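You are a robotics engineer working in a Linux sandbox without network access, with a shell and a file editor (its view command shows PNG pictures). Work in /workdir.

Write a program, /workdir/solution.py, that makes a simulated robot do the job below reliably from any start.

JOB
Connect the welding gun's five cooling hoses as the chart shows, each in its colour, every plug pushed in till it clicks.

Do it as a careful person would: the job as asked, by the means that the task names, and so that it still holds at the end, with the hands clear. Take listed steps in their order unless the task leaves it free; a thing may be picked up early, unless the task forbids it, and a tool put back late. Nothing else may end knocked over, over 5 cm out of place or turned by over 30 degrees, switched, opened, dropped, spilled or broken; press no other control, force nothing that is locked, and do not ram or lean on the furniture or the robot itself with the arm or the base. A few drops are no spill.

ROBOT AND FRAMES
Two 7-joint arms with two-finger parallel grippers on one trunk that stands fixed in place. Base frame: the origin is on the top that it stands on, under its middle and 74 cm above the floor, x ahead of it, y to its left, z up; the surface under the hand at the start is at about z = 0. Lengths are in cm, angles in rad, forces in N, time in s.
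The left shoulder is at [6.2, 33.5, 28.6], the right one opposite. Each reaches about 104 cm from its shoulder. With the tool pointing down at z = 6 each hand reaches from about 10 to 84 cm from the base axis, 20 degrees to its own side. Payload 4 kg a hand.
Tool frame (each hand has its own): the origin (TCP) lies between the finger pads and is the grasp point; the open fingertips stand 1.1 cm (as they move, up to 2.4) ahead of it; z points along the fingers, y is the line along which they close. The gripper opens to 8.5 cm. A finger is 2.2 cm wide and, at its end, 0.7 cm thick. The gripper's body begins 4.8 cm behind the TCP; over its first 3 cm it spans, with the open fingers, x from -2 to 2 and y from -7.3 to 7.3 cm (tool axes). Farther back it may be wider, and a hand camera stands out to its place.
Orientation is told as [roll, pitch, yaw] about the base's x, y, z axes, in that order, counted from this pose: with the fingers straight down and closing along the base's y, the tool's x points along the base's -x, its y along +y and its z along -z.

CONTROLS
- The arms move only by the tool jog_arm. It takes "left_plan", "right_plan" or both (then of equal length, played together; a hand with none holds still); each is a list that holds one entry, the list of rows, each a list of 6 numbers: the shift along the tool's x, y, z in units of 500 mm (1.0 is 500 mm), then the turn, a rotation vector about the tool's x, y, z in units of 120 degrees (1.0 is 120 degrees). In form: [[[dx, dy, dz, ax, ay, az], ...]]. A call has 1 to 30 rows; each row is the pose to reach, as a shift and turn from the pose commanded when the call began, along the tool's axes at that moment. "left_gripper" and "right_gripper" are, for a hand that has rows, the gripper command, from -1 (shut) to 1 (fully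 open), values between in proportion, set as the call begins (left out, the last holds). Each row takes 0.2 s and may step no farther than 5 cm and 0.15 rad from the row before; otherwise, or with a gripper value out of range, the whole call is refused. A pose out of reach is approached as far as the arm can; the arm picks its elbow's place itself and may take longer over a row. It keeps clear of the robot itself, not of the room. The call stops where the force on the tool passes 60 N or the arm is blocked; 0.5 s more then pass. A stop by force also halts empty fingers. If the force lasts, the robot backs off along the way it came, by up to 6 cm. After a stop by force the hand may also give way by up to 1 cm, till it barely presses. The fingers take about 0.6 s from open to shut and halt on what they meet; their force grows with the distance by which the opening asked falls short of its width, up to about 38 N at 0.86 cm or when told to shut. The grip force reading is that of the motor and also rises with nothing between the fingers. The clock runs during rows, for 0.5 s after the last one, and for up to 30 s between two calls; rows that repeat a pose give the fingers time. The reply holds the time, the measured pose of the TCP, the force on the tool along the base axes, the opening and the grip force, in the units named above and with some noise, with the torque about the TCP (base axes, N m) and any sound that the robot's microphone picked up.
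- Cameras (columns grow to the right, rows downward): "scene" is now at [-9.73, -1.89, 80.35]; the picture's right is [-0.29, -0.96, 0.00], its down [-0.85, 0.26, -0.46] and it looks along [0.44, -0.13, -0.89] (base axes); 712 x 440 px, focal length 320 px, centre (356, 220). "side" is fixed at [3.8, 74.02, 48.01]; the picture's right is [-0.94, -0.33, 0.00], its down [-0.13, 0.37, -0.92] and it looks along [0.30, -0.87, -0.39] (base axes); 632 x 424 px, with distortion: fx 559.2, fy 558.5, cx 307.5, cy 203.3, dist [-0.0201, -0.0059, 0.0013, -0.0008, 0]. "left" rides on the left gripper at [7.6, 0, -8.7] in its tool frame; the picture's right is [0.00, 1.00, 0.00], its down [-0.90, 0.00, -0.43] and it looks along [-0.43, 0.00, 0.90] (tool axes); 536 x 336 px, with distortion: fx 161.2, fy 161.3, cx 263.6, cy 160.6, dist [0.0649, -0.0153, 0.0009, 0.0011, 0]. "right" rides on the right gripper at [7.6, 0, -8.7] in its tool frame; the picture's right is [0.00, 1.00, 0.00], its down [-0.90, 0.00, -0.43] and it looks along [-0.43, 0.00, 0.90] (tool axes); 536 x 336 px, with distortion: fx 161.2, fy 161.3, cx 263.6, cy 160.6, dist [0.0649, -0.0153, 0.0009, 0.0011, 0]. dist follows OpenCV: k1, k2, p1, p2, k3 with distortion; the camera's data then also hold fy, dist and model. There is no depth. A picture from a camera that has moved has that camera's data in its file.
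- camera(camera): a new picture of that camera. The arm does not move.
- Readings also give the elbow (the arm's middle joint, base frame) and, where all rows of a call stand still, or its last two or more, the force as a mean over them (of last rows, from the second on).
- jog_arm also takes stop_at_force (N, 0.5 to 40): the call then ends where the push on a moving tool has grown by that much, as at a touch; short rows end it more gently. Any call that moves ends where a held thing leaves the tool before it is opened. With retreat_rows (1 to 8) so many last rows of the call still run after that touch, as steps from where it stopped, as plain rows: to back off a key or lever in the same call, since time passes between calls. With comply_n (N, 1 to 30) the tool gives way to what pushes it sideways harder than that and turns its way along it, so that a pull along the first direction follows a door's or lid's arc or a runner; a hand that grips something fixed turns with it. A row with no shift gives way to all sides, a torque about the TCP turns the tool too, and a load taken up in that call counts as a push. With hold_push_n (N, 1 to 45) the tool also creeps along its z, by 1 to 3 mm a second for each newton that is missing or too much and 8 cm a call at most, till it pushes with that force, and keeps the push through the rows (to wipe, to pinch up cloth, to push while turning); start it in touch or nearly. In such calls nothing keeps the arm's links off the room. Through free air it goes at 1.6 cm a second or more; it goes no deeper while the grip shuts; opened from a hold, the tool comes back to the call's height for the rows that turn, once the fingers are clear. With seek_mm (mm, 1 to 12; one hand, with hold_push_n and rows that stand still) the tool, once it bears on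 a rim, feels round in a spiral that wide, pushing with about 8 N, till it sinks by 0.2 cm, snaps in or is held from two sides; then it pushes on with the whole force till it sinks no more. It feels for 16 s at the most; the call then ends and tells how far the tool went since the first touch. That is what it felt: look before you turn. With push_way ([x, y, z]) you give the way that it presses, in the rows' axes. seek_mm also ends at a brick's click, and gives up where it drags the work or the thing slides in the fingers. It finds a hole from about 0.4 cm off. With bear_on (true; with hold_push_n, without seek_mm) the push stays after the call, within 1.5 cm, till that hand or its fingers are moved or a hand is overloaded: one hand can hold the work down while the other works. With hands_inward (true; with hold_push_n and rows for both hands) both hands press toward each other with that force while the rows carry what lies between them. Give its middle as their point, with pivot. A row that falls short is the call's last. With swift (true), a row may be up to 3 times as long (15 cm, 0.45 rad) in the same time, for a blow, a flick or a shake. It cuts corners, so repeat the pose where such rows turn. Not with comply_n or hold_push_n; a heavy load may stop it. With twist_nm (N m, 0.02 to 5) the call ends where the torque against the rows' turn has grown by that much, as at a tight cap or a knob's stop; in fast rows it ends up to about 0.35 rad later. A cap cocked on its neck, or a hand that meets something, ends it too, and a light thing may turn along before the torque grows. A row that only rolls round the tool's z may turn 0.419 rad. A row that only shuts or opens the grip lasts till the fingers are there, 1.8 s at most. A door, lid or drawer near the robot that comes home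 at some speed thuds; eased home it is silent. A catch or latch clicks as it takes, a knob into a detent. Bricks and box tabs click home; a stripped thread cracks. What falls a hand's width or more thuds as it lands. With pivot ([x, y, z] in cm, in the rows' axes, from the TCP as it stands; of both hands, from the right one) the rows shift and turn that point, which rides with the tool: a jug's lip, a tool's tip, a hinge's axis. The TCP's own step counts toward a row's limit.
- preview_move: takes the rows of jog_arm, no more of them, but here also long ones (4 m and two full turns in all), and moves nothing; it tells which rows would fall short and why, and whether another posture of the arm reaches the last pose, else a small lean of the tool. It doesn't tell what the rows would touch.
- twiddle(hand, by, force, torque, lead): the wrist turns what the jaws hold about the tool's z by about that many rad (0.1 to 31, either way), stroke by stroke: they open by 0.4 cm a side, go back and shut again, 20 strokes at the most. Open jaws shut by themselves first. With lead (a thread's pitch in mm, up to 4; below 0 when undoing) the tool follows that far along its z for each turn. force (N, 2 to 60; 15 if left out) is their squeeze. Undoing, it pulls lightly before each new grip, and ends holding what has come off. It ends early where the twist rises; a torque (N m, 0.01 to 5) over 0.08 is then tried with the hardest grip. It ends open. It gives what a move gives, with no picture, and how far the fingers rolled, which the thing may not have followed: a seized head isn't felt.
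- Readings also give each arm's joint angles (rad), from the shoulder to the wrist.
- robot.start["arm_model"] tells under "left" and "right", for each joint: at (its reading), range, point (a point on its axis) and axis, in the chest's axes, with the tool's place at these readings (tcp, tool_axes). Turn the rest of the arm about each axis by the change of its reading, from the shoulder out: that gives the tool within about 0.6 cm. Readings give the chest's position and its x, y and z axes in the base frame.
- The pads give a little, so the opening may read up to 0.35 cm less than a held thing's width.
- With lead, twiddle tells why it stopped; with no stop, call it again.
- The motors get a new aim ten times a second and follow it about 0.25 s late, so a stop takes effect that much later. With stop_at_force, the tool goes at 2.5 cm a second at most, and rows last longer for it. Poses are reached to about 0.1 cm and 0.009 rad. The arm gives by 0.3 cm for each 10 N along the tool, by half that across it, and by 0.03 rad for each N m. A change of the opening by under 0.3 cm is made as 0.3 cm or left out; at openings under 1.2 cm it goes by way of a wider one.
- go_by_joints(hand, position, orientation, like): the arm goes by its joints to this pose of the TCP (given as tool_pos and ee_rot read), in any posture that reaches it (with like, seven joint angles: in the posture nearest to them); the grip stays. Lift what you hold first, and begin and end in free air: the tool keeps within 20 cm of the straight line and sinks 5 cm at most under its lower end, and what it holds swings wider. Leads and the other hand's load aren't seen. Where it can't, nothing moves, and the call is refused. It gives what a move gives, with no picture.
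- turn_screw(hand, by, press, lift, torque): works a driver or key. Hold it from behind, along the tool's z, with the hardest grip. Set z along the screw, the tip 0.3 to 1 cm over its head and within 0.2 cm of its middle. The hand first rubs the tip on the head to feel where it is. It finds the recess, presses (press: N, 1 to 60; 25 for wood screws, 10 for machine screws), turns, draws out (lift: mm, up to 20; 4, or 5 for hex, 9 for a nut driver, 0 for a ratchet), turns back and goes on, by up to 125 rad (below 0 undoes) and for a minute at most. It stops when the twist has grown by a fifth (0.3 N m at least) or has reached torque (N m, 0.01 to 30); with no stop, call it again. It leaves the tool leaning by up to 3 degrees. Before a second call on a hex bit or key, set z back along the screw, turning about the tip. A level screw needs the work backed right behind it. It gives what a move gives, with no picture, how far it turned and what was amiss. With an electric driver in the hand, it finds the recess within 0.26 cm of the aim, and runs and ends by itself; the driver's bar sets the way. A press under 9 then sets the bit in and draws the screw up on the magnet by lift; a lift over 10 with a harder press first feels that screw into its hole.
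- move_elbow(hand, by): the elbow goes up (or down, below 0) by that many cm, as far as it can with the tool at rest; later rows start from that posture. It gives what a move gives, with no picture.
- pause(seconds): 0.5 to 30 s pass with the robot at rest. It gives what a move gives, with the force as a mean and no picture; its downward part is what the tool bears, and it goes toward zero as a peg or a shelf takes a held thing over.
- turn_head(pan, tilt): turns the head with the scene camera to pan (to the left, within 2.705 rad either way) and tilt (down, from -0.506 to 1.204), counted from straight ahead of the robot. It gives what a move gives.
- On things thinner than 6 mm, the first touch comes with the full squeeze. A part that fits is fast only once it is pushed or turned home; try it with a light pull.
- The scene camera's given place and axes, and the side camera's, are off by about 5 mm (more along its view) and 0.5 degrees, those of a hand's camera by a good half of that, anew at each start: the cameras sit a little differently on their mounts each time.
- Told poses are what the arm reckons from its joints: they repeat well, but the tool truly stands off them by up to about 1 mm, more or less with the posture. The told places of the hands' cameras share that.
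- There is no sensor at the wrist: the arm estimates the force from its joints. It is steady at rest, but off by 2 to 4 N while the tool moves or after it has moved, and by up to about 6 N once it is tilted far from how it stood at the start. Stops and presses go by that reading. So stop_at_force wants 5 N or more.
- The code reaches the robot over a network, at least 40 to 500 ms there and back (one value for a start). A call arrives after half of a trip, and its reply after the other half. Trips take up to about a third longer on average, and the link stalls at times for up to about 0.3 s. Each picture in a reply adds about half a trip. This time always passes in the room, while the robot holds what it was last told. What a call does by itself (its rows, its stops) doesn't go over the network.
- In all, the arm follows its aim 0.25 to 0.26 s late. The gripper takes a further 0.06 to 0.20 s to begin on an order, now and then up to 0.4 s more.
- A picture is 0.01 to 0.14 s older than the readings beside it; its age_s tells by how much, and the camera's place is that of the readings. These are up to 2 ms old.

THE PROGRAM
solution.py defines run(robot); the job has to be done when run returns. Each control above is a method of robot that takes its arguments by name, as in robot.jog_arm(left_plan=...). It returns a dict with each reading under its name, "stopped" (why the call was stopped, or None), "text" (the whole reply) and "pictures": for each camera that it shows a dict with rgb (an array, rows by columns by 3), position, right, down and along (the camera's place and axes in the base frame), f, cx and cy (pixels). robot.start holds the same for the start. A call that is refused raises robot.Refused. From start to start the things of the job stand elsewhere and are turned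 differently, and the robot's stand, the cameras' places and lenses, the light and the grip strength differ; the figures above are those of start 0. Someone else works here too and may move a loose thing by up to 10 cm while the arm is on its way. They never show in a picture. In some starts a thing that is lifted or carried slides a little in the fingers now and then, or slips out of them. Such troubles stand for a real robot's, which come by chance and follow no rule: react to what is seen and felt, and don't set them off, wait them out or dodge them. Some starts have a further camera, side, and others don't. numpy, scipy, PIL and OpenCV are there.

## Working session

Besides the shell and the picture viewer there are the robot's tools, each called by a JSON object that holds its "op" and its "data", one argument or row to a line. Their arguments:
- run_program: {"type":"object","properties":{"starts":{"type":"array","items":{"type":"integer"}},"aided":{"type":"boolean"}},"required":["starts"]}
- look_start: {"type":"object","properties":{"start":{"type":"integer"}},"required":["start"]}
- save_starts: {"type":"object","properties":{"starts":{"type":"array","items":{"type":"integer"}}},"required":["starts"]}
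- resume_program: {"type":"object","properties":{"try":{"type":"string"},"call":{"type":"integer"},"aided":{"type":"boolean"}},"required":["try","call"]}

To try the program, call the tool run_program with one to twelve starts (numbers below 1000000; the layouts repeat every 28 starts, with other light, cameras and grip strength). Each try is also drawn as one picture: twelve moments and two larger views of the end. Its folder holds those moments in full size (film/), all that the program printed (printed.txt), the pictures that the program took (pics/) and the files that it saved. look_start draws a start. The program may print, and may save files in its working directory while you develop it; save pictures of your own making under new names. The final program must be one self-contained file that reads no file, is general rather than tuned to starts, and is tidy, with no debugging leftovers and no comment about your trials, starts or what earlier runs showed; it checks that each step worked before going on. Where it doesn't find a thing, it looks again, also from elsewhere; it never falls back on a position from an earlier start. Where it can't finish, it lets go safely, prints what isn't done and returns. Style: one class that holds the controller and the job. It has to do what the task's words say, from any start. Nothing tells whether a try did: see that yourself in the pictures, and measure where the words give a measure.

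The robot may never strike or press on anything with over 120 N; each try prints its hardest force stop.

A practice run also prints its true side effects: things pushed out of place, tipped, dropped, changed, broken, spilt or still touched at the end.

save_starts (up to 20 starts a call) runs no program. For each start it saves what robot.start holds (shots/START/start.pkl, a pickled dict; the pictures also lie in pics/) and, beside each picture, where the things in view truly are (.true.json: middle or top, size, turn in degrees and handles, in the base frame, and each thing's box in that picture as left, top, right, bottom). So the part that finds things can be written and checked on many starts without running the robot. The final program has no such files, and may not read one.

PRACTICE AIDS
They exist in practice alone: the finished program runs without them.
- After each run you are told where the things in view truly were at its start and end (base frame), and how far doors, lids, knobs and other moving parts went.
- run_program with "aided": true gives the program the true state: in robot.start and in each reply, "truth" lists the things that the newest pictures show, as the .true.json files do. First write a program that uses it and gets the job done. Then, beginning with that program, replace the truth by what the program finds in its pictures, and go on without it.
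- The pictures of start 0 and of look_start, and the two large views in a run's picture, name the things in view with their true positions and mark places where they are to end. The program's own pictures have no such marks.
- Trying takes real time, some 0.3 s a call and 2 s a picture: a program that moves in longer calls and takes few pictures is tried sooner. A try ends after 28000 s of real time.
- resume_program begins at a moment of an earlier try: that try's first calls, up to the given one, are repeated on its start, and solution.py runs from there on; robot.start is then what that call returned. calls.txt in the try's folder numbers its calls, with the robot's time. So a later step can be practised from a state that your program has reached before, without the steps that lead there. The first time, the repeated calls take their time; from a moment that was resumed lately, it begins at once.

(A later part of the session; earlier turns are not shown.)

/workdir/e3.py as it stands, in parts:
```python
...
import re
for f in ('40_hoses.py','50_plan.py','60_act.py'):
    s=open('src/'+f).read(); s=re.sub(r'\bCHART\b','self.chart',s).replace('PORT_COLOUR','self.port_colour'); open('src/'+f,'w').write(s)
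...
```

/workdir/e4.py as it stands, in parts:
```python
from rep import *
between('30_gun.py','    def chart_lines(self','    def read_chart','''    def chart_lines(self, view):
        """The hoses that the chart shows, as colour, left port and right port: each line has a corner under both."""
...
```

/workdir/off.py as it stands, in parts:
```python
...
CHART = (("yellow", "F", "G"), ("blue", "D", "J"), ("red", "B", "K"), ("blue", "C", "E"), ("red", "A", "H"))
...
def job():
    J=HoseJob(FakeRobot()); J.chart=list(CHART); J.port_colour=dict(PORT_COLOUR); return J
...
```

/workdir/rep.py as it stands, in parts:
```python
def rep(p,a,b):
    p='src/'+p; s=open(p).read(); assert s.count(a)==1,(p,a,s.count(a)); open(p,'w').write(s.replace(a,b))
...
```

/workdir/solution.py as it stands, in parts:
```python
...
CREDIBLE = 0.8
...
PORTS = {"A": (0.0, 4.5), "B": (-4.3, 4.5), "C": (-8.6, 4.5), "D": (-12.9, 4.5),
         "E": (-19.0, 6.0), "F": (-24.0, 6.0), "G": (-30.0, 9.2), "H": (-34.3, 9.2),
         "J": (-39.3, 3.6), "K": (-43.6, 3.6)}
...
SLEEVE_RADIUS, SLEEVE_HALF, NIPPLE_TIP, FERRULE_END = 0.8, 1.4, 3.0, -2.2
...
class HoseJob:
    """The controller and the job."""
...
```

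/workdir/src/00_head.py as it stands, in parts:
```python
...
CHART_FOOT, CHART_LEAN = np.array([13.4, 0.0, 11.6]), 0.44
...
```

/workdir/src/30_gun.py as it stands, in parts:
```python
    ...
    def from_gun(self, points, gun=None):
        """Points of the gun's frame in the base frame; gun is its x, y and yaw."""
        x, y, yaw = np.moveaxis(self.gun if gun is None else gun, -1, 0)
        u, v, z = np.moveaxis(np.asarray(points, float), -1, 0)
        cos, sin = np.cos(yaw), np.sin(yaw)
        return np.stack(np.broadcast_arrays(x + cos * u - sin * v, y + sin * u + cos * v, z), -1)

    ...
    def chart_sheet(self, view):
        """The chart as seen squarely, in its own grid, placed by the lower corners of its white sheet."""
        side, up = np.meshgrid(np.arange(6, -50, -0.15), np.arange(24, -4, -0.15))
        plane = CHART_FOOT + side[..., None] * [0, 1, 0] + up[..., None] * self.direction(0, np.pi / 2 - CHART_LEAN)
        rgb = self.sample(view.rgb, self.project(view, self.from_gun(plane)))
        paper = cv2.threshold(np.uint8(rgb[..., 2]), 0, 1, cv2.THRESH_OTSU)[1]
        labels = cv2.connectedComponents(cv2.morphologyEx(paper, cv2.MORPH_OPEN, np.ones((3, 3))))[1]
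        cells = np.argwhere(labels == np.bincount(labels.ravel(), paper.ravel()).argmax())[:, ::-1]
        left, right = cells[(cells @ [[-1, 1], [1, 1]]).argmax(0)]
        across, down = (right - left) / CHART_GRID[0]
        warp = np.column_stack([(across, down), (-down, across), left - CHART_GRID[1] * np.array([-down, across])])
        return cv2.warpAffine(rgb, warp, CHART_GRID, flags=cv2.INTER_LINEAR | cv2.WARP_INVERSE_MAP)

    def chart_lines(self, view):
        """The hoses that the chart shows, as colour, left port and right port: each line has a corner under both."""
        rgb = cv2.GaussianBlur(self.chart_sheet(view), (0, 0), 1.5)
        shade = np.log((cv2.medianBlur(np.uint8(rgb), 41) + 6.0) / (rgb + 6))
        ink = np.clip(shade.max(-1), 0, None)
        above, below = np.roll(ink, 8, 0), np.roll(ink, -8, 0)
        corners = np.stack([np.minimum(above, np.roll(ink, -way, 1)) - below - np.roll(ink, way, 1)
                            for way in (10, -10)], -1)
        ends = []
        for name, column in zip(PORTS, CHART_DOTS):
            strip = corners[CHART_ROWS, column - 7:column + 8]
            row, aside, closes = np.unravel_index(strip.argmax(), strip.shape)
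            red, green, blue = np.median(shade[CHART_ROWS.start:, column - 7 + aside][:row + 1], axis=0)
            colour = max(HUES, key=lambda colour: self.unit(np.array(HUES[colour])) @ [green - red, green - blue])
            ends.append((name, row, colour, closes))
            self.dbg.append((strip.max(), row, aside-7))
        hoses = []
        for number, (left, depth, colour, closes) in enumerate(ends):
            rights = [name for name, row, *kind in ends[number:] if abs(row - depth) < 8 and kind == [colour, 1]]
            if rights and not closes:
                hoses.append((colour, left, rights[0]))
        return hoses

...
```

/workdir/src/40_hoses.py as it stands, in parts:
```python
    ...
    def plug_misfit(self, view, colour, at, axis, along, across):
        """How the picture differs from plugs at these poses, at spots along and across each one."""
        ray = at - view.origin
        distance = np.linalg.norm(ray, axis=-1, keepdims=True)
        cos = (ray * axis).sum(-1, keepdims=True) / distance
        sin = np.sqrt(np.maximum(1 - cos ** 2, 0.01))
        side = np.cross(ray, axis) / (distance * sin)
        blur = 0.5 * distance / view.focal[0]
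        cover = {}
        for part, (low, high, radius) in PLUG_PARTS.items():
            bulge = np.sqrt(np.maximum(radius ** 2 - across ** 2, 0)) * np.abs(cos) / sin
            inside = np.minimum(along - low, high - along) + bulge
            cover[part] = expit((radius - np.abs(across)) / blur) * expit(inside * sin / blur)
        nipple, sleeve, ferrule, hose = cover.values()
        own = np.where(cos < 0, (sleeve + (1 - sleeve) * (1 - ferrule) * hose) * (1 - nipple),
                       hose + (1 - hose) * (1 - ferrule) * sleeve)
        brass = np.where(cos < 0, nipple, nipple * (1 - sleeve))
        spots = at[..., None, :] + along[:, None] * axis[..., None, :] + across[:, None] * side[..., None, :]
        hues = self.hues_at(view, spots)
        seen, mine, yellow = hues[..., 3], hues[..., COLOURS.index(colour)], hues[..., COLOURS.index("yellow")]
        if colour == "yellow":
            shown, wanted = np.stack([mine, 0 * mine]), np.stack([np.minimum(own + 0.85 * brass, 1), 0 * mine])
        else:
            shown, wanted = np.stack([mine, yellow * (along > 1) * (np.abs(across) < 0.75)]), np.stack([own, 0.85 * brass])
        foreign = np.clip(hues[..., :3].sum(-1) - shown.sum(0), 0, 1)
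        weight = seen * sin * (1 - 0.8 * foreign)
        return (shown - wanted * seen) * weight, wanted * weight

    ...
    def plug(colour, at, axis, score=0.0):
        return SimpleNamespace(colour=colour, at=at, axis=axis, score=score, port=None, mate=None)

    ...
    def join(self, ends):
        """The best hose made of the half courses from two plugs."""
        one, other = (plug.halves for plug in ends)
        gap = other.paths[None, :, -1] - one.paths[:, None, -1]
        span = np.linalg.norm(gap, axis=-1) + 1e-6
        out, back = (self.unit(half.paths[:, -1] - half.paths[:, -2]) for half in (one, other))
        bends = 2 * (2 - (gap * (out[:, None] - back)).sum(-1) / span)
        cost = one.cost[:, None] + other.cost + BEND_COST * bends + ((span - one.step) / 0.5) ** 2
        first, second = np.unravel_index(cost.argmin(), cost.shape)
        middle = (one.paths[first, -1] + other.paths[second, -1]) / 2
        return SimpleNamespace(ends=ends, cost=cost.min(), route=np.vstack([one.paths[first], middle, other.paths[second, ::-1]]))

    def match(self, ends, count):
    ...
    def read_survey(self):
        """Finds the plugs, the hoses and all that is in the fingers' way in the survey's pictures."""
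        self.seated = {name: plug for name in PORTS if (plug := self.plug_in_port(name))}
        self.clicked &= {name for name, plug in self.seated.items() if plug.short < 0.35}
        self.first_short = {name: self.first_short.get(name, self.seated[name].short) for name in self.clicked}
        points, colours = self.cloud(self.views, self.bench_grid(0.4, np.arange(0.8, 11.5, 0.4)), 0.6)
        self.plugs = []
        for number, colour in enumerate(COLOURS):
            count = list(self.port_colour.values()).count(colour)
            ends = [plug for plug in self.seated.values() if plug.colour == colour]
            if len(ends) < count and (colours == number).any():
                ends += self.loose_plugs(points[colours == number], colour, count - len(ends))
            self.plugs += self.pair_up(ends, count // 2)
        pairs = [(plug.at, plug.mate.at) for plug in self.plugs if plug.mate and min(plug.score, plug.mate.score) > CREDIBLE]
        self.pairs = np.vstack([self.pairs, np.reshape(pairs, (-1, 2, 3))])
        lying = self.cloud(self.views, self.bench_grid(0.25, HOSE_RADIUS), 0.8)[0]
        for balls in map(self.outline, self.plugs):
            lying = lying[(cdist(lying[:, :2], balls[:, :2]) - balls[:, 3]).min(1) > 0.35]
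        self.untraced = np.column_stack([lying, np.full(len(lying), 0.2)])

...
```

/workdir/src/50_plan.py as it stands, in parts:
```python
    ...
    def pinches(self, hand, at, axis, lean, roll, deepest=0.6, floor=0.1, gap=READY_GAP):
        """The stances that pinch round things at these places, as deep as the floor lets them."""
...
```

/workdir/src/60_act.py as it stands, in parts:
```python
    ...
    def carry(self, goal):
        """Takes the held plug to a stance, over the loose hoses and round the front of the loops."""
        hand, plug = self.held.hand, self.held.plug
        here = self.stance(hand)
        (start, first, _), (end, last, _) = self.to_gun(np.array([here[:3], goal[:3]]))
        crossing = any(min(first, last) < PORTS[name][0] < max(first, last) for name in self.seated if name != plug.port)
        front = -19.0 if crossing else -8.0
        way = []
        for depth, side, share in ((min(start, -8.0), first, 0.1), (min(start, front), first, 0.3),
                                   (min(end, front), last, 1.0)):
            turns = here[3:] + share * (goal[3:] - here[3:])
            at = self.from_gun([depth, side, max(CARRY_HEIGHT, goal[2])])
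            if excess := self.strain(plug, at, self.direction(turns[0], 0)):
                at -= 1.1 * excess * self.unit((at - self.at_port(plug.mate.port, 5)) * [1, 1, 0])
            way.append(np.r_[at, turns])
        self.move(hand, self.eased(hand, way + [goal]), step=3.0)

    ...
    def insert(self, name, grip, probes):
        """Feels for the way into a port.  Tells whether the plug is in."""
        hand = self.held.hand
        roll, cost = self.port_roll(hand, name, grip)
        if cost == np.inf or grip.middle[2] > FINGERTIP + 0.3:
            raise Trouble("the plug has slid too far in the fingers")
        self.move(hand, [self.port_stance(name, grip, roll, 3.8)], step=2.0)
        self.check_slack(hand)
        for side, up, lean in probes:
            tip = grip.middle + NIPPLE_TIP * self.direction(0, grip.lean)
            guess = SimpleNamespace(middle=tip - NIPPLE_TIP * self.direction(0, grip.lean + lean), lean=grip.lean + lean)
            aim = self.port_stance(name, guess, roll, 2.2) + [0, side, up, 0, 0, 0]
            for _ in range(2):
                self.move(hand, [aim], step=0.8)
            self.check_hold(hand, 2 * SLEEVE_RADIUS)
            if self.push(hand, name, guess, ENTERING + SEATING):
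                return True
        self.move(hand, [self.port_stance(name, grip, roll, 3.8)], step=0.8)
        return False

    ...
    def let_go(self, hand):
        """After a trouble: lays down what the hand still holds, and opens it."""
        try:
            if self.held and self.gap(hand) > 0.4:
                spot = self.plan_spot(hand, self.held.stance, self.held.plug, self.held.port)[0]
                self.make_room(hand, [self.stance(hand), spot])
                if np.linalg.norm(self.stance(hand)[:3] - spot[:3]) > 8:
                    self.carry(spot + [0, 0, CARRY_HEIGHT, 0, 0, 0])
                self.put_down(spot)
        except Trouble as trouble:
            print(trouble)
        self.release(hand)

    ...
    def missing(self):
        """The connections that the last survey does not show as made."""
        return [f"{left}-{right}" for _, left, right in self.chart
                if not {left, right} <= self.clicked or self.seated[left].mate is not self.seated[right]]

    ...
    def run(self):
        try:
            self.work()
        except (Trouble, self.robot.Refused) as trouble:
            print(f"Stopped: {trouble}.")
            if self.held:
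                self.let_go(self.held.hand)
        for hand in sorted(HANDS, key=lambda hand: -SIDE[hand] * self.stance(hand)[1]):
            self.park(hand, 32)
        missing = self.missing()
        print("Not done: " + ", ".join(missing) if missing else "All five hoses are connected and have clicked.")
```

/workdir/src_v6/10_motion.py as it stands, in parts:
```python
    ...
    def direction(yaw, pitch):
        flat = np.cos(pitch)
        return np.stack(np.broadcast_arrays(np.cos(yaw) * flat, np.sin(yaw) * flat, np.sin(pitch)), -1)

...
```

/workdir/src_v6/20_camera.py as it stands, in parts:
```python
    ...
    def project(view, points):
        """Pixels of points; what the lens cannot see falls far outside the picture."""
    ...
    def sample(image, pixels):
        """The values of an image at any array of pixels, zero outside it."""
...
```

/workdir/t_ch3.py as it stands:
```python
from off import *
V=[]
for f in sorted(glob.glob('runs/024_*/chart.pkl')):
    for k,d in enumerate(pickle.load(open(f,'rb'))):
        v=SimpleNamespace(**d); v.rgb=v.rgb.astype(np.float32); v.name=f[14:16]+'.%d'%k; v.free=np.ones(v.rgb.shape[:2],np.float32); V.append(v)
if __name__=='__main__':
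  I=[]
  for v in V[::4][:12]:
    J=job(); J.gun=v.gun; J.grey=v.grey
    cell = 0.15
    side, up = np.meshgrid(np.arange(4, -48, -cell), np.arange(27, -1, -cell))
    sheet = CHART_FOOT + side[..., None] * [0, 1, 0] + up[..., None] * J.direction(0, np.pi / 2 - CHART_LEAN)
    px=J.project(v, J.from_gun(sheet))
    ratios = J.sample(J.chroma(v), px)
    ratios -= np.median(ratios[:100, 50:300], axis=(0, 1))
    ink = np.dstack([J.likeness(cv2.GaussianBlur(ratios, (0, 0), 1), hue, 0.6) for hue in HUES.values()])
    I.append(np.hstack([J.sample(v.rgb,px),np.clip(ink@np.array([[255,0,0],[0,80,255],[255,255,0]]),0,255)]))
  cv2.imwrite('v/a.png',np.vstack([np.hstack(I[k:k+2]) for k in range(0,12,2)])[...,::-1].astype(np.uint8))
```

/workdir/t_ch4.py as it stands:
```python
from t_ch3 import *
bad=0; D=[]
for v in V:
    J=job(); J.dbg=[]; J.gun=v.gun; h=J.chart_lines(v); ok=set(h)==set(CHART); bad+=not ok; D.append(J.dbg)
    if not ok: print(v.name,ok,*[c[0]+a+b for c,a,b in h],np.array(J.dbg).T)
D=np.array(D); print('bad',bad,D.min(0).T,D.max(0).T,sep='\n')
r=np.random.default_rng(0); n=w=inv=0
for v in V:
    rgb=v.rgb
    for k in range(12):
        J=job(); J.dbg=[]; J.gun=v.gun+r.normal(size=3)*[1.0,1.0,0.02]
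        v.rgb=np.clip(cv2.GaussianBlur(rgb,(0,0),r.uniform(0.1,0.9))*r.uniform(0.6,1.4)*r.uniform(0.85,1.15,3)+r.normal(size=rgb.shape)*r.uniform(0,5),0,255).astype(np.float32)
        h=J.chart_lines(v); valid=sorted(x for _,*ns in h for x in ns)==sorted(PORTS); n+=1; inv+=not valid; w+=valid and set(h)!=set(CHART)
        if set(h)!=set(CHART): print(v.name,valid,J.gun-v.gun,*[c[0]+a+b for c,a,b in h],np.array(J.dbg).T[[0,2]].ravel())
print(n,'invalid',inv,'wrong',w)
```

```bash
cd /workdir && cat src/50_plan.py
```

```text
    # ---------------------------------------------------------------- planning

    def hand_balls(self, stances, gap=READY_GAP):
        """The hand at these stances as balls: their centres and their radii."""
        half = gap / 2
        side = [(x, half + 0.45, z, 0.45) for x in (-0.7, 0.7) for z in (2.0, 1.2, 0.2, -0.9)]
        side += [(0, half + 1.5, -2.6, 1.5), (0, 1.5, -6.5, 2.0), (6.0, 3.5, -16.0, 2.0)]
        side += [(x, y, z, 1.1) for x in (-0.8, 0.8) for y, z in ((half / 2 + 4.0, -4.6), (half / 4 + 5.5, -7.0))]
        middle = [(0, 0, -12.5, 4.1), (0, 0, -18, 4.7), (0, 0, -25, 4.7), (0, 0, -WRIST, 5.0),
                  (8, 0, -10, 2.3), (-4.7, 0, -10.2, 2.0)]
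        balls = np.array(side + [(x, -y, z, r) for x, y, z, r in side] + middle)
        tcp, axes = self.pose_of(np.atleast_2d(stances))
        return tcp[:, None] + np.einsum("sij,bj->sbi", axes, balls[:, :3]), balls[:, 3]

    @staticmethod
    def box_distance(points, *boxes):
        """The distance of points from the nearest of some boxes, below zero inside."""
        distance = np.inf
        for low, high, *_ in boxes:
            outside = np.maximum(np.subtract(low, points), points - high)
            inside = np.minimum(outside.max(-1), 0)
            distance = np.minimum(distance, np.linalg.norm(np.maximum(outside, 0), axis=-1) + inside)
        return distance

    def gun_distance(self, points):
        return self.box_distance(self.to_gun(points), *GUN_BLOCKS, *GUN_FITTINGS)

    def room_distance(self, points):
        bench = self.box_distance(self.to_gun(points), *GUN_BLOCKS, *GUN_FITTINGS, *BENCH)
        return np.minimum(bench, self.box_distance(points, *STAND))

    def stubs(self, but):
        """The plugs that stick out of all ports but this one, as balls."""
        return np.reshape([(*self.at_port(name, short), SLEEVE_RADIUS)
                           for name in self.seated if name != but for short in range(-1, 4)], (-1, 4))

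    def clearance(self, stances, balls=np.zeros((0, 4)), gap=READY_GAP):
        """How far the hand at each stance stays from the room and from some balls."""
        centres, radii = self.hand_balls(stances, gap)
        apart = cdist(centres.reshape(-1, 3), balls[:, :3]) - balls[:, 3]
        apart = apart.min(1, initial=np.inf).reshape(centres.shape[:2])
        return (np.minimum(self.room_distance(centres), apart) - radii).min(1)

    def pinches(self, hand, at, axis, lean, roll, deepest=0.6, floor=0.1, gap=READY_GAP):
        """The stances that pinch round things at these places, as deep as the floor lets them."""
        pitch, facing = np.arcsin(axis[..., 2]), self.heading(at - self.shoulder[hand])
        yaw = self.heading(axis) + np.arcsin(np.clip(np.tan(pitch) * np.tan(roll), -1, 1))
        turns = np.broadcast_arrays(facing + self.wrap(yaw - facing), lean + pitch, roll)
        stances = np.stack([*np.broadcast_arrays(*np.moveaxis(at, -1, 0), turns[0])[:3], *turns], -1).reshape(-1, 6)
        lean, roll = stances[:, 4], stances[:, 5]
        corner = 1.1 * np.abs(np.sin(lean)) + (gap / 2 + 0.4) * np.abs(np.sin(roll))
        depth = (np.maximum(stances[:, 2], HOSE_RADIUS) - floor - corner) / (np.cos(lean) * np.cos(roll))
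        return self.backed(stances, -np.minimum(depth, deepest))

    def stance_cost(self, hand, stances, plug, gap=READY_GAP):
        """How awkward it is to come down to each stance for a plug; infinite without the reach or the room."""
        raised = self.backed(stances, HOVER)
        reach = np.minimum(self.reach_margin(hand, stances), self.reach_margin(hand, raised))
        room = np.min([self.clearance(self.backed(stances, distance), self.stubs(plug.port), gap)
                       for distance in (0, HOVER / 2, HOVER)], axis=0)
        cost = 0.4 * np.maximum(5 - reach, 0) + 2 * np.maximum(1.2 - room, 0) + 8 * np.abs(stances[:, 5])
        cost += 0.06 * np.maximum(-SIDE[hand] * stances[:, 1], 0)
        cost += 5 * np.maximum(0.35 - self.wrist_bend(hand, stances), 0)
        cost += 12 * (cdist(stances[:, :2], self.bad_spots) < 1.3).sum(1)
        return np.where((reach > 0.5) & (room > 0.3), cost, np.inf)

    def foreign(self, *plugs):
        """All hoses and plugs as balls, except for these plugs and their halves of a hose."""
        return np.vstack([self.untraced] + [self.outline(other) for other in self.plugs
                                            if all(other is not plug for plug in plugs)])

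    def clutter_cost(self, stances, balls, gap=READY_GAP):
        """How badly the open fingers would meet these balls on their way down to each stance."""
        tcp, axes = self.pose_of(stances)
        balls = balls[cdist(balls[:, :3], stances[:, :3]).min(1) < 13]
        local = (balls[:, :3] - tcp[:, None]) @ axes
        tips, knuckles = ((self.box_distance(local, ((-x, -y, -30), (x, y, z))) - balls[:, 3]).min(1, initial=np.inf)
                          for x, y, z in ((1.1, gap / 2 + 0.72, FINGERTIP), (1.9, gap / 2 + 3.8, -2)))
        return 4 * np.maximum(0.4 - tips, 0) + 40 * np.clip(-0.05 - tips, 0, 0.6) + np.clip(0.5 - knuckles, 0, 2)

    def grip_of(self, stance, plug):
        """How a plug sits in a hand at this stance: its middle in the tool frame and the hand's lean on it."""
        tcp, axes = self.pose_of(stance)
        middle, axis = (plug.at - tcp) @ axes, plug.axis @ axes
        return SimpleNamespace(middle=middle * [1, 0, 1], lean=np.arctan2(axis[2], axis[0]))

    def port_stance(self, name, grip, roll, short):
        """The stance that holds a plug on the axis of a port, that much short of its seat."""
        stance = np.array([0, 0, 0, self.gun[2], grip.lean, roll])
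        tcp, axes = self.pose_of(stance)
        stance[:3] = self.at_port(name, short) - tcp - axes @ grip.middle
        return stance

    def port_roll(self, hand, name, grip):
        """The best roll of the hand at a port and its cost, which is infinite if none will do."""
        rolls = np.linspace(-0.5, 0.5, 11)
        stances = np.array([self.port_stance(name, grip, roll, short) for short in (0, 4) for roll in rolls])
        room = self.clearance(stances, self.stubs(name)).reshape(2, -1).min(0)
        reach = self.reach_margin(hand, stances).reshape(2, -1).min(0)
        cost = 4 * np.abs(rolls) + 0.4 * np.maximum(5 - reach, 0) + 3 * np.maximum(0.7 - room, 0)
        cost += 0.06 * max(-SIDE[hand] * stances[0, 1], 0) + 3 * self.bad_ports.count((hand, name))
        cost[(room < 0.1) | (reach < 0.5)] = np.inf
        return rolls[cost.argmin()], cost.min()

    @staticmethod
    def cheapest(kind, hand, stances, costs, plug, name, gap=READY_GAP, width=2 * SLEEVE_RADIUS):
        """A plan for the cheapest of some stances."""
        best = costs.argmin()
        return SimpleNamespace(kind=kind, hand=hand, stance=stances[best], cost=costs[best], plug=plug, port=name,
                               gap=gap, width=np.broadcast_to(width, costs.shape)[best], spot=None)

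    def plan_connection(self, hand, plug, name):
        """The cheapest way for a hand to take a plug by its sleeve and bring it to a port."""
        plans, balls = [], self.foreign(plug)
        rolls = np.linspace(-0.24, 0.24, 7) if plug.at[2] < 2 else np.linspace(-0.5, 0.5, 11)
        for lean, behind in itertools.product(LEANS, (0.3, 0.05, 0.7)):
            stances = self.pinches(hand, plug.at - behind * plug.axis, plug.axis, lean, rolls)
            cost = self.stance_cost(hand, stances, plug) + self.clutter_cost(stances, balls)
            cost += 4 * abs(lean - 0.25) + 4 * abs(behind - 0.3) + 40 * (plug.at[2] < 2) * rolls ** 2
            cost += 15 * np.maximum(stances[:, 2] - plug.at[2] + 0.1, 0)
            plan = self.cheapest("connect", hand, stances, cost, plug, name)
            if plan.cost < np.inf:
                plan.cost += self.port_roll(hand, name, self.grip_of(plan.stance, plug))[1]
            plans.append(plan)
        return min(plans, key=lambda plan: plan.cost)

    @staticmethod
    def free_end(plug):
        """Points of a hose that may be laid elsewhere, from nipple and sleeve back to its middle or its port."""
        held = plug.mate.course[-2::-1] if plug.mate and plug.mate.port else np.zeros((0, 3))
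        return np.vstack([plug.at + (NIPPLE_TIP - 0.3) * plug.axis, plug.at, plug.course, held])

    def layings(self, plug):
        """Shapes into which the free end of a hose can be bent: its points and the turn at each."""
        points = self.free_end(plug)[::-1]
        steps = np.diff(points, axis=0)
        lengths = np.linalg.norm(steps[:, :2], axis=1)
        share = np.minimum(np.cumsum(lengths) / (lengths.sum() - 5), 1)
        bend, wave = np.reshape(np.meshgrid(np.linspace(-2.4, 2.4, 33), np.linspace(-1, 1, 9)), (2, -1, 1))
        turns = bend * share * (2 - share) + wave * np.sin(np.pi * share)
        laid = points[0] + np.cumsum(lengths[:, None] * self.direction(self.heading(steps) + turns, 0), axis=1)
        laid[..., 2] = SLEEVE_RADIUS
        return laid[:, ::-1], turns[:, ::-1]

    def plan_spot(self, hand, stance, plug, name, takers=HANDS):
        """Where a hand that took an end of a hose at this stance should lay it down for these hands, and the cost."""
        points = self.free_end(plug)[:-1]
        held = cdist(points, [stance[:3]]).argmin()
        laid, turns = self.layings(plug)
        at, axis = laid[:, 1], self.direction(self.heading(plug.axis) + turns[:, 0], 0)
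        lean = stance[4] - (held < 3) * np.arcsin(plug.axis[2]) * np.cos(stance[3] - self.heading(plug.axis))
        spots = np.zeros((len(at), 6)) + [0, 0, 0, stance[3], lean, 0]
        offset = Rotation.from_rotvec(np.outer(turns[:, held], [0, 0, 1])).apply(stance[:3] - points[held])
        spots[:, :3], spots[:, 3] = laid[:, held] + offset, stance[3] + turns[:, held]
        spots[:, 2] = max(stance[2] - plug.at[2] + SLEEVE_RADIUS + 0.1, 0.3 + 1.1 * abs(np.sin(lean)))
        takes = []
        for taker, slant in itertools.product(takers, LEANS):
            grip = SimpleNamespace(middle=np.array([0.3, 0, 2.0]), lean=slant)
            takes.append(self.stance_cost(taker, self.pinches(taker, at, axis, slant, 0), plug)
                         + self.port_roll(taker, name, grip)[1] + 4 * abs(slant - 0.25))
        cost = self.stance_cost(hand, spots, plug) + np.minimum(np.min(takes, axis=0), 20)
        cost += 10 * np.maximum(0.5 - self.clearance((stance + spots) / 2 + [0, 0, 3, 0, 0, 0]), 0)
        balls = self.foreign(plug)
        for places, room, weight in ((at, 4.5, 1), (at, 2.8, 4), (laid[:, 0], 1.5, 2), (spots, 2.0, 1)):
            apart = (cdist(places[:, :2], balls[:, :2]) - balls[:, 3]).min(1, initial=np.inf)
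            cost += weight * np.maximum(room - apart, 0)
        moved = np.linalg.norm(at - plug.at, axis=1)
        bent = (self.wrap(np.diff(self.heading(laid[:, :-2] - laid[:, 2:]), axis=1)) ** 2).sum(1)
        cost += 0.12 * moved + 3 * np.maximum(4 - moved, 0) + 6 * len(takers) * (bent - bent.min())
        cost += 0.05 * np.linalg.norm(at - self.at_port(name, 17), axis=1)
        cost += 3 * np.maximum(1.5 - self.room_distance(laid), 0).max(1)
        cost += np.maximum(7 - at[:, 0], 0) + np.maximum(-laid[..., 0].min(1), 0)
        cost += 4 * (cdist(spots[:, :2], self.used_spots) < 3).sum(1) + 0.7 * self.strain(plug, at, axis)
        return spots[cost.argmin()], cost.min()

    def strain(self, plug, at, axis):
        """By how much a plug at such a pose would be too far from the port that holds its other end."""
        if not plug.mate or not plug.mate.port:
            return 0
        span = at + (FERRULE_END - 3) * axis - self.at_port(plug.mate.port, 3 - FERRULE_END)
        return np.maximum(np.linalg.norm(span, axis=-1) - (HOSE_LENGTH[plug.colour] - 9), 0)

    def plan_regrip(self, hand, plug, name):
        """The cheapest way for a hand to take a sleeve however it can be had, and lay it down for a better grip."""
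        lean, roll, behind = np.reshape(np.meshgrid(
            (-0.3, 0, 0.3, 0.6), (0, -0.2, 0.2, -0.35, 0.35, -0.5, 0.5), (-0.5, 0.2, 0.9)), (3, -1))
        at = plug.at + np.outer(0.8 * lean - behind, plug.axis)
        plans, balls = [], self.foreign(plug)
        for gap, floor, extra in SLEEVE_PINCHES:
            stances = self.pinches(hand, at, plug.axis, lean, roll, 0.6, floor, gap)
            bite = max(plug.at[2], SLEEVE_RADIUS) - floor - (gap / 2 + 0.4) * np.abs(np.sin(roll))
            cost = self.stance_cost(hand, stances, plug) + self.clutter_cost(stances, balls, gap) + extra
            cost += 10 * np.maximum(0.35 - bite, 0) + 2 * np.abs(behind - 0.2) + 2 * np.abs(lean - 0.15)
            plans.append(self.cheapest("regrip", hand, stances, np.where(bite > 0, cost, np.inf), plug, name, gap))
        return self.with_spot(min(plans, key=lambda plan: plan.cost), [hand])

    def plan_shift(self, hand, plug, name):
        """The cheapest way for a hand to pinch an awkward plug, or the hose behind it, and lay it in a better place."""
        points = self.free_end(plug)
        hose = points[3:3 if plug.port else -3]
        body = plug.at + np.outer([NIPPLE_TIP - 0.3, 0, -SLEEVE_HALF], plug.axis)
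        at = np.vstack([np.maximum(body, [-np.inf, -np.inf, SLEEVE_RADIUS]), hose])
        axis = np.vstack([[plug.axis] * 3, (points[2:-2] - points[4:])[:len(hose)]])
        leans, facing = np.linspace(-0.6, 0.6, 7)[:, None, None], np.array([1, -1])[:, None, None]
        number = np.arange(2 * len(leans) * len(at)) % len(at)
        nipple, sleeve = number == 0, (number == 1) | (number == 2)
        shown = self.support(self.views, at)[:, COLOURS.index(plug.colour)]
        doubt = np.r_[[0 if plug.score else np.inf] * 3, 30 * np.maximum(0.65 - shown[3:], 0)]
        plans, balls = [], self.foreign(plug, plug.mate)
        for gap, floor, extra in HOSE_PINCHES:
            stances = self.pinches(hand, at, facing * self.unit(axis * [1, 1, 0]), leans, 0, 1.2, floor)
            cost = self.stance_cost(hand, stances, plug) + self.clutter_cost(stances, balls, gap) + extra
            cost += doubt[number] + 0.45 * number + 1.5 * ~sleeve + np.where(nipple, 10, 3) * np.abs(stances[:, 4])
            cost[nipple & (np.abs(stances[:, 4]) > 0.45)] = np.inf
            cost[np.where(sleeve, gap < READY_GAP, at[number, 2] < floor + 0.2)] = np.inf
            width = 2 * np.where(sleeve, SLEEVE_RADIUS, HOSE_RADIUS)
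            plans.append(self.cheapest("shift", hand, stances, cost, plug, name, gap, width))
        return self.with_spot(min(plans, key=lambda plan: plan.cost), HANDS)

    def plan_sweep(self, hand, plug, name):
        """The cheapest way for the shut fingers to reach behind a plug's nipple and sweep it off the gun's foot."""
        facing, tilt, aside, depth = np.reshape(np.meshgrid((1, -1), (0.5, 0.65, 0.8), (1.3, 1.1), (0.6, 0.3)), (4, -1))
        side = np.sign(self.heading(plug.axis) - self.gun[2])
        behind = self.heading(plug.axis) - side * np.pi / 2
        at = plug.at + (NIPPLE_TIP - 0.2) * plug.axis + aside[:, None] * self.direction(behind, tilt)
        stances = self.pinches(hand, at, np.outer(facing, plug.axis * [1, 1, 0]), 0, -side * facing * tilt, depth, gap=0)
        spots = stances * [1, 1, 0, 1, 1, 0.75] + np.r_[-SWEEP * self.direction(behind, 0)[:2], 0.7, 0, 0, 0]
        cost = self.stance_cost(hand, stances, plug, 0) + 0.2 * self.stance_cost(hand, spots, plug, 0)
        cost += self.clutter_cost(stances, self.foreign(plug), 0) + 7 * (1.3 - aside) + 5 * (0.6 - depth)
        plan = self.cheapest("sweep", hand, stances, cost, plug, name, 0)
        plan.spot = spots[cost.argmin()]
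        if plug.at[2] > 1.3 or self.gun_distance(plug.at) > 3.5 or np.cos(behind - self.gun[2]) < 0.7:
            plan.cost = np.inf
        return plan

    def plan_press(self):
        """A plan to push home a plug that has clicked but has been tugged at since, or None."""
        plans = [self.plan_connection(hand, plug, name) for name, plug in self.seated.items() for hand in HANDS
                 if plug.short > min(self.first_short[name] + 0.1, 0.17) and self.presses.count(name) < 2]
        for plan in plans:
            plan.kind = "press"
        return min((plan for plan in plans if plan.cost < 20), key=lambda plan: plan.cost, default=None)

    def with_spot(self, plan, takers):
        if plan.cost < np.inf:
            plan.spot, cost = self.plan_spot(plan.hand, plan.stance, plan.plug, plan.port, takers)
            plan.cost += 0.4 * cost
        return plan

    def wishes(self):
        """For one unfinished hose after another: its ends with the ports that they belong in."""
        for colour, *names in sorted(self.chart, key=lambda row: not self.seated.keys() & row[1:]):
            there = [self.seated[name] for name in names if name in self.seated]
            twin = [row[2] for row in self.chart if row[0] == colour and not self.seated.keys() & row[1:]]
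            loose = [plug for plug in self.plugs if plug.colour == colour and not plug.port]
            for plug in there:
                if plug.port not in self.clicked:
                    yield [(plug, plug.port)]
            if len(there) == 2 and twin and all(plug.mate and not plug.mate.port for plug in there):
                if len(self.views) > 2 * SURVEY_PICTURES:
                    yield [(there[1], twin[0])]
            elif len(there) == 1 and there[0].mate:
                yield [(there[0].mate, names[there[0].port == names[0]])]
            elif not there:
                hoses = [(plug, plug.mate) for plug in loose
                         if plug.mate and not plug.mate.port and plug.at[1] > plug.mate.at[1]]
                for hose in sorted(hoses, key=lambda hose: -hose[0].course[:, 0].mean() - hose[1].course[:, 0].mean()):
                    yield list(zip(hose, names))
                for plug in loose:
                    if not plug.mate:
                        yield [(plug, names[int(plug.axis[1] < 0)])]

    def shove_cost(self, plug, name):
        """How much worse it is to plug this end in first: it shoves the other end over the bench."""
        if not plug.mate or plug.mate.port:
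            return 0
        slack = HOSE_LENGTH[plug.colour] - np.linalg.norm(plug.mate.at - self.at_port(name, 0))
        return 0.25 * max(slack, 0) - 2 * (name in INNER_PORTS)

    def best_plan(self, wishes):
        """The best thing to do about some plugs: the simplest that will do, by chance after much trouble."""
        best, least = None, np.inf
        whim = 2.0 * max(sum(self.tries.count(name) for _, name in wishes) - 2, 0)
        for planner, extra, enough in ((self.plan_connection, 0, 5), (self.plan_regrip, 2, 10),
                                       (self.plan_sweep, 3, 0), (self.plan_shift, 5, 0)):
            for hand, (plug, name) in itertools.product(HANDS, wishes):
                if plug.score or planner == self.plan_shift:
                    plan = planner(hand, plug, name)
                    cost = plan.cost + extra + self.shove_cost(plug, name) + self.chance.uniform(0, whim)
                    if cost < least:
                        best, least = plan, cost
            if best and best.cost + whim < enough:
                break
        return best

    def next_plan(self):
        """What to do for the first hose that needs it; a hose that has given much trouble waits."""
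        if not self.missing():
            return self.plan_press()
        for wishes in sorted(self.wishes(), key=lambda wishes: sum(self.tries.count(name) for _, name in wishes) // 5):
            if plan := self.best_plan(wishes):
                return plan
        return None

    def watching(self, hand, at, slope, busy):
        """The best stance for the other hand to look down at a held plug from the side, or None."""
        other = OTHER[hand]
        side = SIDE[other]
        ahead, away, rise, yaw, lean, roll = np.reshape(np.meshgrid(
            (-5, 0, 5), (14, 17, 20, 24), (9, 12, 15, 18), (0, 0.7), (-0.3, 0, 0.3, 0.6), (0.1, 0.35, 0.6)), (6, -1))
        offset = np.column_stack([ahead, side * away, rise])
        stances = self.looking_from(at + offset, np.column_stack([self.gun[2] - side * yaw, lean, -side * roll]))
        centres, radii = self.hand_balls(busy)
        room = self.clearance(stances, np.column_stack([np.vstack(centres), np.tile(radii, len(busy))]))
        reach = self.reach_margin(other, stances)
        cost = 0.25 * np.linalg.norm(offset, axis=1) + 0.15 * np.abs(ahead) + 2 * np.abs(lean - 0.2) + 2 * yaw
        cost += 8 * np.abs(np.arctan2(rise, away) - side * self.stance(hand)[5] - slope)
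        cost += 0.4 * np.maximum(4 - reach, 0) + np.maximum(4 - room, 0) + np.maximum(11.5 - stances[:, 2], 0)
        seen = self.sight(stances, at + np.array([[-3, 0, 0], [3, 0, 0]]))[1].all(1)
        cost[~seen | (room < 2) | (reach < 0.5)] = np.inf
        return stances[cost.argmin()] if cost.min() < np.inf else None
```

```bash
cd /workdir && python - <<'E'
from rep import *
rep('30_gun.py','''        above, below = np.roll(ink, 8, 0), np.roll(ink, -8, 0)
''','''        above, below = np.minimum(ink, np.roll(ink, 8, 0)), np.roll(ink, -8, 0)
''')
E
python t_ch4.py | cut -c1-220
```

```text
bad
0
[[ 0.43  0.44  0.47  0.43  0.37  0.31  0.33  0.43  0.45  0.45]
 [67.   47.    8.   27.    8.    8.    8.   67.   27.   47.  ]
 [-2.   -1.   -2.   -2.   -3.   -2.   -2.   -4.   -3.   -3.  ]]
[[ 0.86  0.82  0.81  0.83  0.76  0.6   0.6   0.79  0.84  0.81]
 [70.   49.   11.   30.   11.   11.   11.   70.   30.   51.  ]
 [ 1.    2.    2.    2.    2.    2.    2.   -1.    1.    0.  ]]
88.1 False [-0.87  0.1  -0.  ] bCF [ 0.08  0.46  0.96  0.08  0.76  1.03  0.08  0.81  0.55  0.07 -1.   -6.    5.    0.   -7.    7.    1.   -2.    7.    7.  ]
576 invalid 1 wrong 0
```

```bash
cd /workdir && cat > t_ch6.py <<'E'
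from t_ch3 import *
r=np.random.default_rng(0); I=[]
def show(J,v):
    side, up = np.meshgrid(np.arange(6, -50, -0.15), np.arange(24, -4, -0.15))
    plane = CHART_FOOT + side[..., None] * [0, 1, 0] + up[..., None] * J.direction(0, np.pi / 2 - CHART_LEAN)
    rgb = J.sample(v.rgb, J.project(v, J.from_gun(plane)))
    paper = cv2.threshold(np.uint8(rgb[..., 2]), 0, 1, cv2.THRESH_OTSU)[1]
    return np.hstack([rgb,np.dstack([paper*255]*3)])
for v in V:
    rgb=v.rgb
    if v.name in('88.1','66.0','87.0','38.0','61.0'): J=job(); J.gun=v.gun; I.append(show(J,v))
    for k in range(12):
        J=job(); J.dbg=[]; J.gun=v.gun+r.normal(size=3)*[1.0,1.0,0.02]
        v.rgb=np.clip(cv2.GaussianBlur(rgb,(0,0),r.uniform(0.1,0.9))*r.uniform(0.6,1.4)*r.uniform(0.85,1.15,3)+r.normal(size=rgb.shape)*r.uniform(0,5),0,255).astype(np.float32)
        if v.name=='88.1' and set(J.chart_lines(v))!=set(CHART): I.append(show(J,v))
cv2.imwrite('v/a.png',np.vstack([np.hstack(I[k:k+2]) for k in range(0,6,2)])[...,::-1].astype(np.uint8))
E
python t_ch6.py
```

```text
(no output)
```

View /workdir/v/a.png

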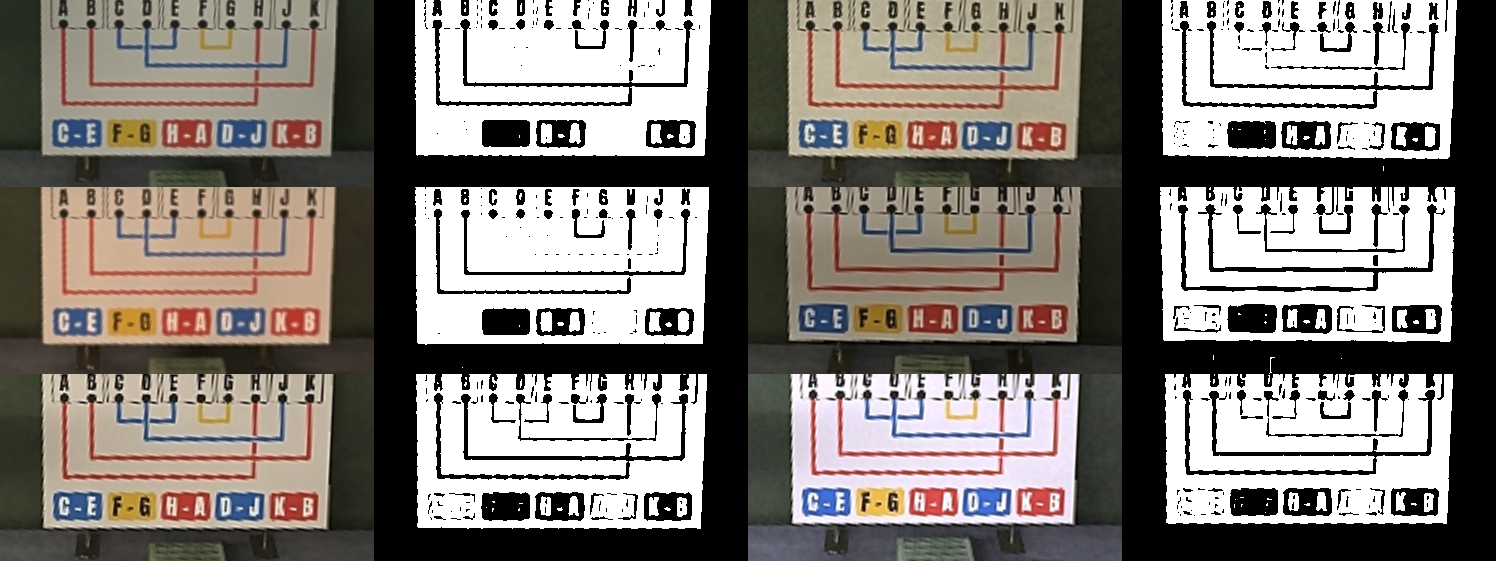

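```bash
cd /workdir && python - <<'E'
from rep import *
rep('30_gun.py','''        labels = cv2.connectedComponents(cv2.morphologyEx(paper, cv2.MORPH_OPEN, np.ones((3, 3))))[1]
        cells = np.argwhere(labels == np.bincount(labels.ravel(), paper.ravel()).argmax())[:, ::-1]
''','''        paper = cv2.morphologyEx(paper, cv2.MORPH_OPEN, np.ones((3, 3)))
        patches = cv2.connectedComponents(cv2.dilate(paper, np.ones((9, 9))))[1] * paper
        cells = np.argwhere(patches == np.bincount(patches.ravel(), paper.ravel()).argmax())[:, ::-1]
''')
E
python t_ch4.py | cut -c1-220
python - <<'E'
from rep import *
rep('30_gun.py','''            self.dbg.append((strip.max(), row, aside-7))
''','')
rep('60_act.py','''        missing = self.missing()
        print("Not done: " + ", ".join(missing) if missing else "All five hoses are connected and have clicked.")''',
'''        missing = self.missing() if self.chart else ["all five hoses"]
        print("Not done: " + ", ".join(missing) if missing else "All five hoses are connected and have clicked.")''')
E
awk 'length>120{print FILENAME": "FNR": "length}' src/*.py; for f in src/*.py; do head -c 30 $f | od -c | head -1; tail -c 10 $f | od -c | head -1; done
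```

```text
bad
0
[[ 0.43  0.44  0.47  0.43  0.37  0.31  0.33  0.43  0.45  0.45]
 [67.   47.    8.   27.    8.    8.    8.   67.   27.   47.  ]
 [-2.   -1.   -2.   -2.   -3.   -2.   -2.   -4.   -3.   -3.  ]]
[[ 0.86  0.82  0.81  0.83  0.76  0.6   0.6   0.79  0.84  0.81]
 [70.   49.   11.   30.   11.   11.   11.   70.   30.   51.  ]
 [ 1.    2.    2.    2.    2.    2.    2.   -1.    1.    0.  ]]
576 invalid 0 wrong 0
src/40_hoses.py: 50: 123
src/40_hoses.py: 200: 130
src/40_hoses.py: 260: 125
src/50_plan.py: 226: 121
src/60_act.py: 107: 121
src/60_act.py: 193: 121
0000000   "   "   "   C   o   n   n   e   c   t   s       t   h   e    
0000000   d       =       N   o   n   e  \n  \n
0000000                   #       -   -   -   -   -   -   -   -   -   -
0000000       -       0   .   1   5   )   )  \n
0000000                   #       -   -   -   -   -   -   -   -   -   -
0000000       p   o   i   n   t   s   )   )  \n
0000000                   #       -   -   -   -   -   -   -   -   -   -
0000000   u   r   n       v   i   e   w   s  \n
0000000                   #       -   -   -   -   -   -   -   -   -   -
0000000   _   s   u   r   v   e   y   (   )  \n
0000000                   #       -   -   -   -   -   -   -   -   -   -
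0000000   e   l   s   e       N   o   n   e  \n
0000000                   #       -   -   -   -   -   -   -   -   -   -
0000000   l   i   c   k   e   d   .   "   )  \n
```

```bash
cd /workdir && python - <<'E'
from rep import *
rep('40_hoses.py','''            shown, wanted = np.stack([mine, yellow * (along > 1) * (np.abs(across) < 0.75)]), np.stack([own, 0.85 * brass])
''','''            shown = np.stack([mine, yellow * (along > 1) * (np.abs(across) < 0.75)])
            wanted = np.stack([own, 0.85 * brass])
''')
rep('40_hoses.py','''        return SimpleNamespace(ends=ends, cost=cost.min(), route=np.vstack([one.paths[first], middle, other.paths[second, ::-1]]))
''','''        route = np.vstack([one.paths[first], middle, other.paths[second, ::-1]])
        return SimpleNamespace(ends=ends, cost=cost.min(), route=route)
''')
rep('40_hoses.py','''        pairs = [(plug.at, plug.mate.at) for plug in self.plugs if plug.mate and min(plug.score, plug.mate.score) > CREDIBLE]
''','''        pairs = [(plug.at, plug.mate.at) for plug in self.plugs
                 if plug.mate and min(plug.score, plug.mate.score) > CREDIBLE]
''')
rep('50_plan.py','''        stances = self.pinches(hand, at, np.outer(facing, plug.axis * [1, 1, 0]), 0, -side * facing * tilt, depth, gap=0)
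''','''        axis = np.outer(facing, plug.axis * [1, 1, 0])
        stances = self.pinches(hand, at, axis, 0, -side * facing * tilt, depth, gap=0)
''')
rep('60_act.py','''        crossing = any(min(first, last) < PORTS[name][0] < max(first, last) for name in self.seated if name != plug.port)
''','''        crossing = any(min(first, last) < PORTS[name][0] < max(first, last)
                       for name in self.seated if name != plug.port)
''')
rep('60_act.py','''            guess = SimpleNamespace(middle=tip - NIPPLE_TIP * self.direction(0, grip.lean + lean), lean=grip.lean + lean)
''','''            middle = tip - NIPPLE_TIP * self.direction(0, grip.lean + lean)
            guess = SimpleNamespace(middle=middle, lean=grip.lean + lean)
''')
rep('60_act.py','''        except Trouble as trouble:
            print(f"Port''','''        except (Trouble, self.robot.Refused) as trouble:
            print(f"Port''')
rep('60_act.py','''        except Trouble as trouble:
            print(trouble)''','''        except (Trouble, self.robot.Refused) as trouble:
            print(trouble)''')
E
cat > build.py <<'E'
import glob,sys
parts=[open(f).read().strip('\n') for f in sorted(glob.glob('src/*.py'))]
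tail=open('dev1.py').read() if 'dev' in sys.argv else 'def run(robot):\n    HoseJob(robot).run()\n'
open('solution.py','w').write('\n\n'.join(parts)+'\n\n\n'+tail)
E
python build.py && awk 'length>120{print FILENAME": "FNR": "length}' solution.py; python -m pyflakes solution.py 2>&1 | head; python -c "import solution"; wc solution.py; grep -n "dbg\|CHART_SPACING\|truth\|open(" solution.py; rm -rf src_v7; cp -r src src_v7; python - <<'E'
import re
s=open('/workdir/solution.py').read()
for n in re.findall(r'def (\w+)',s)+re.findall(r'\b([A-Z][A-Z_]{2,})\b',s)+re.findall(r'self\.(\w+) =',s):
    if len(re.findall(r'\b'+n+r'\b',s))<2: print('once:',n)
E
```

```text
python3.13: No module named pyflakes
 1547 10376 87108 solution.py
once: __init__
once: TCP
once: THRESH_OTSU
once: MORPH_OPEN
once: WARP_INVERSE_MAP
once: TM_CCOEFF_NORMED
```

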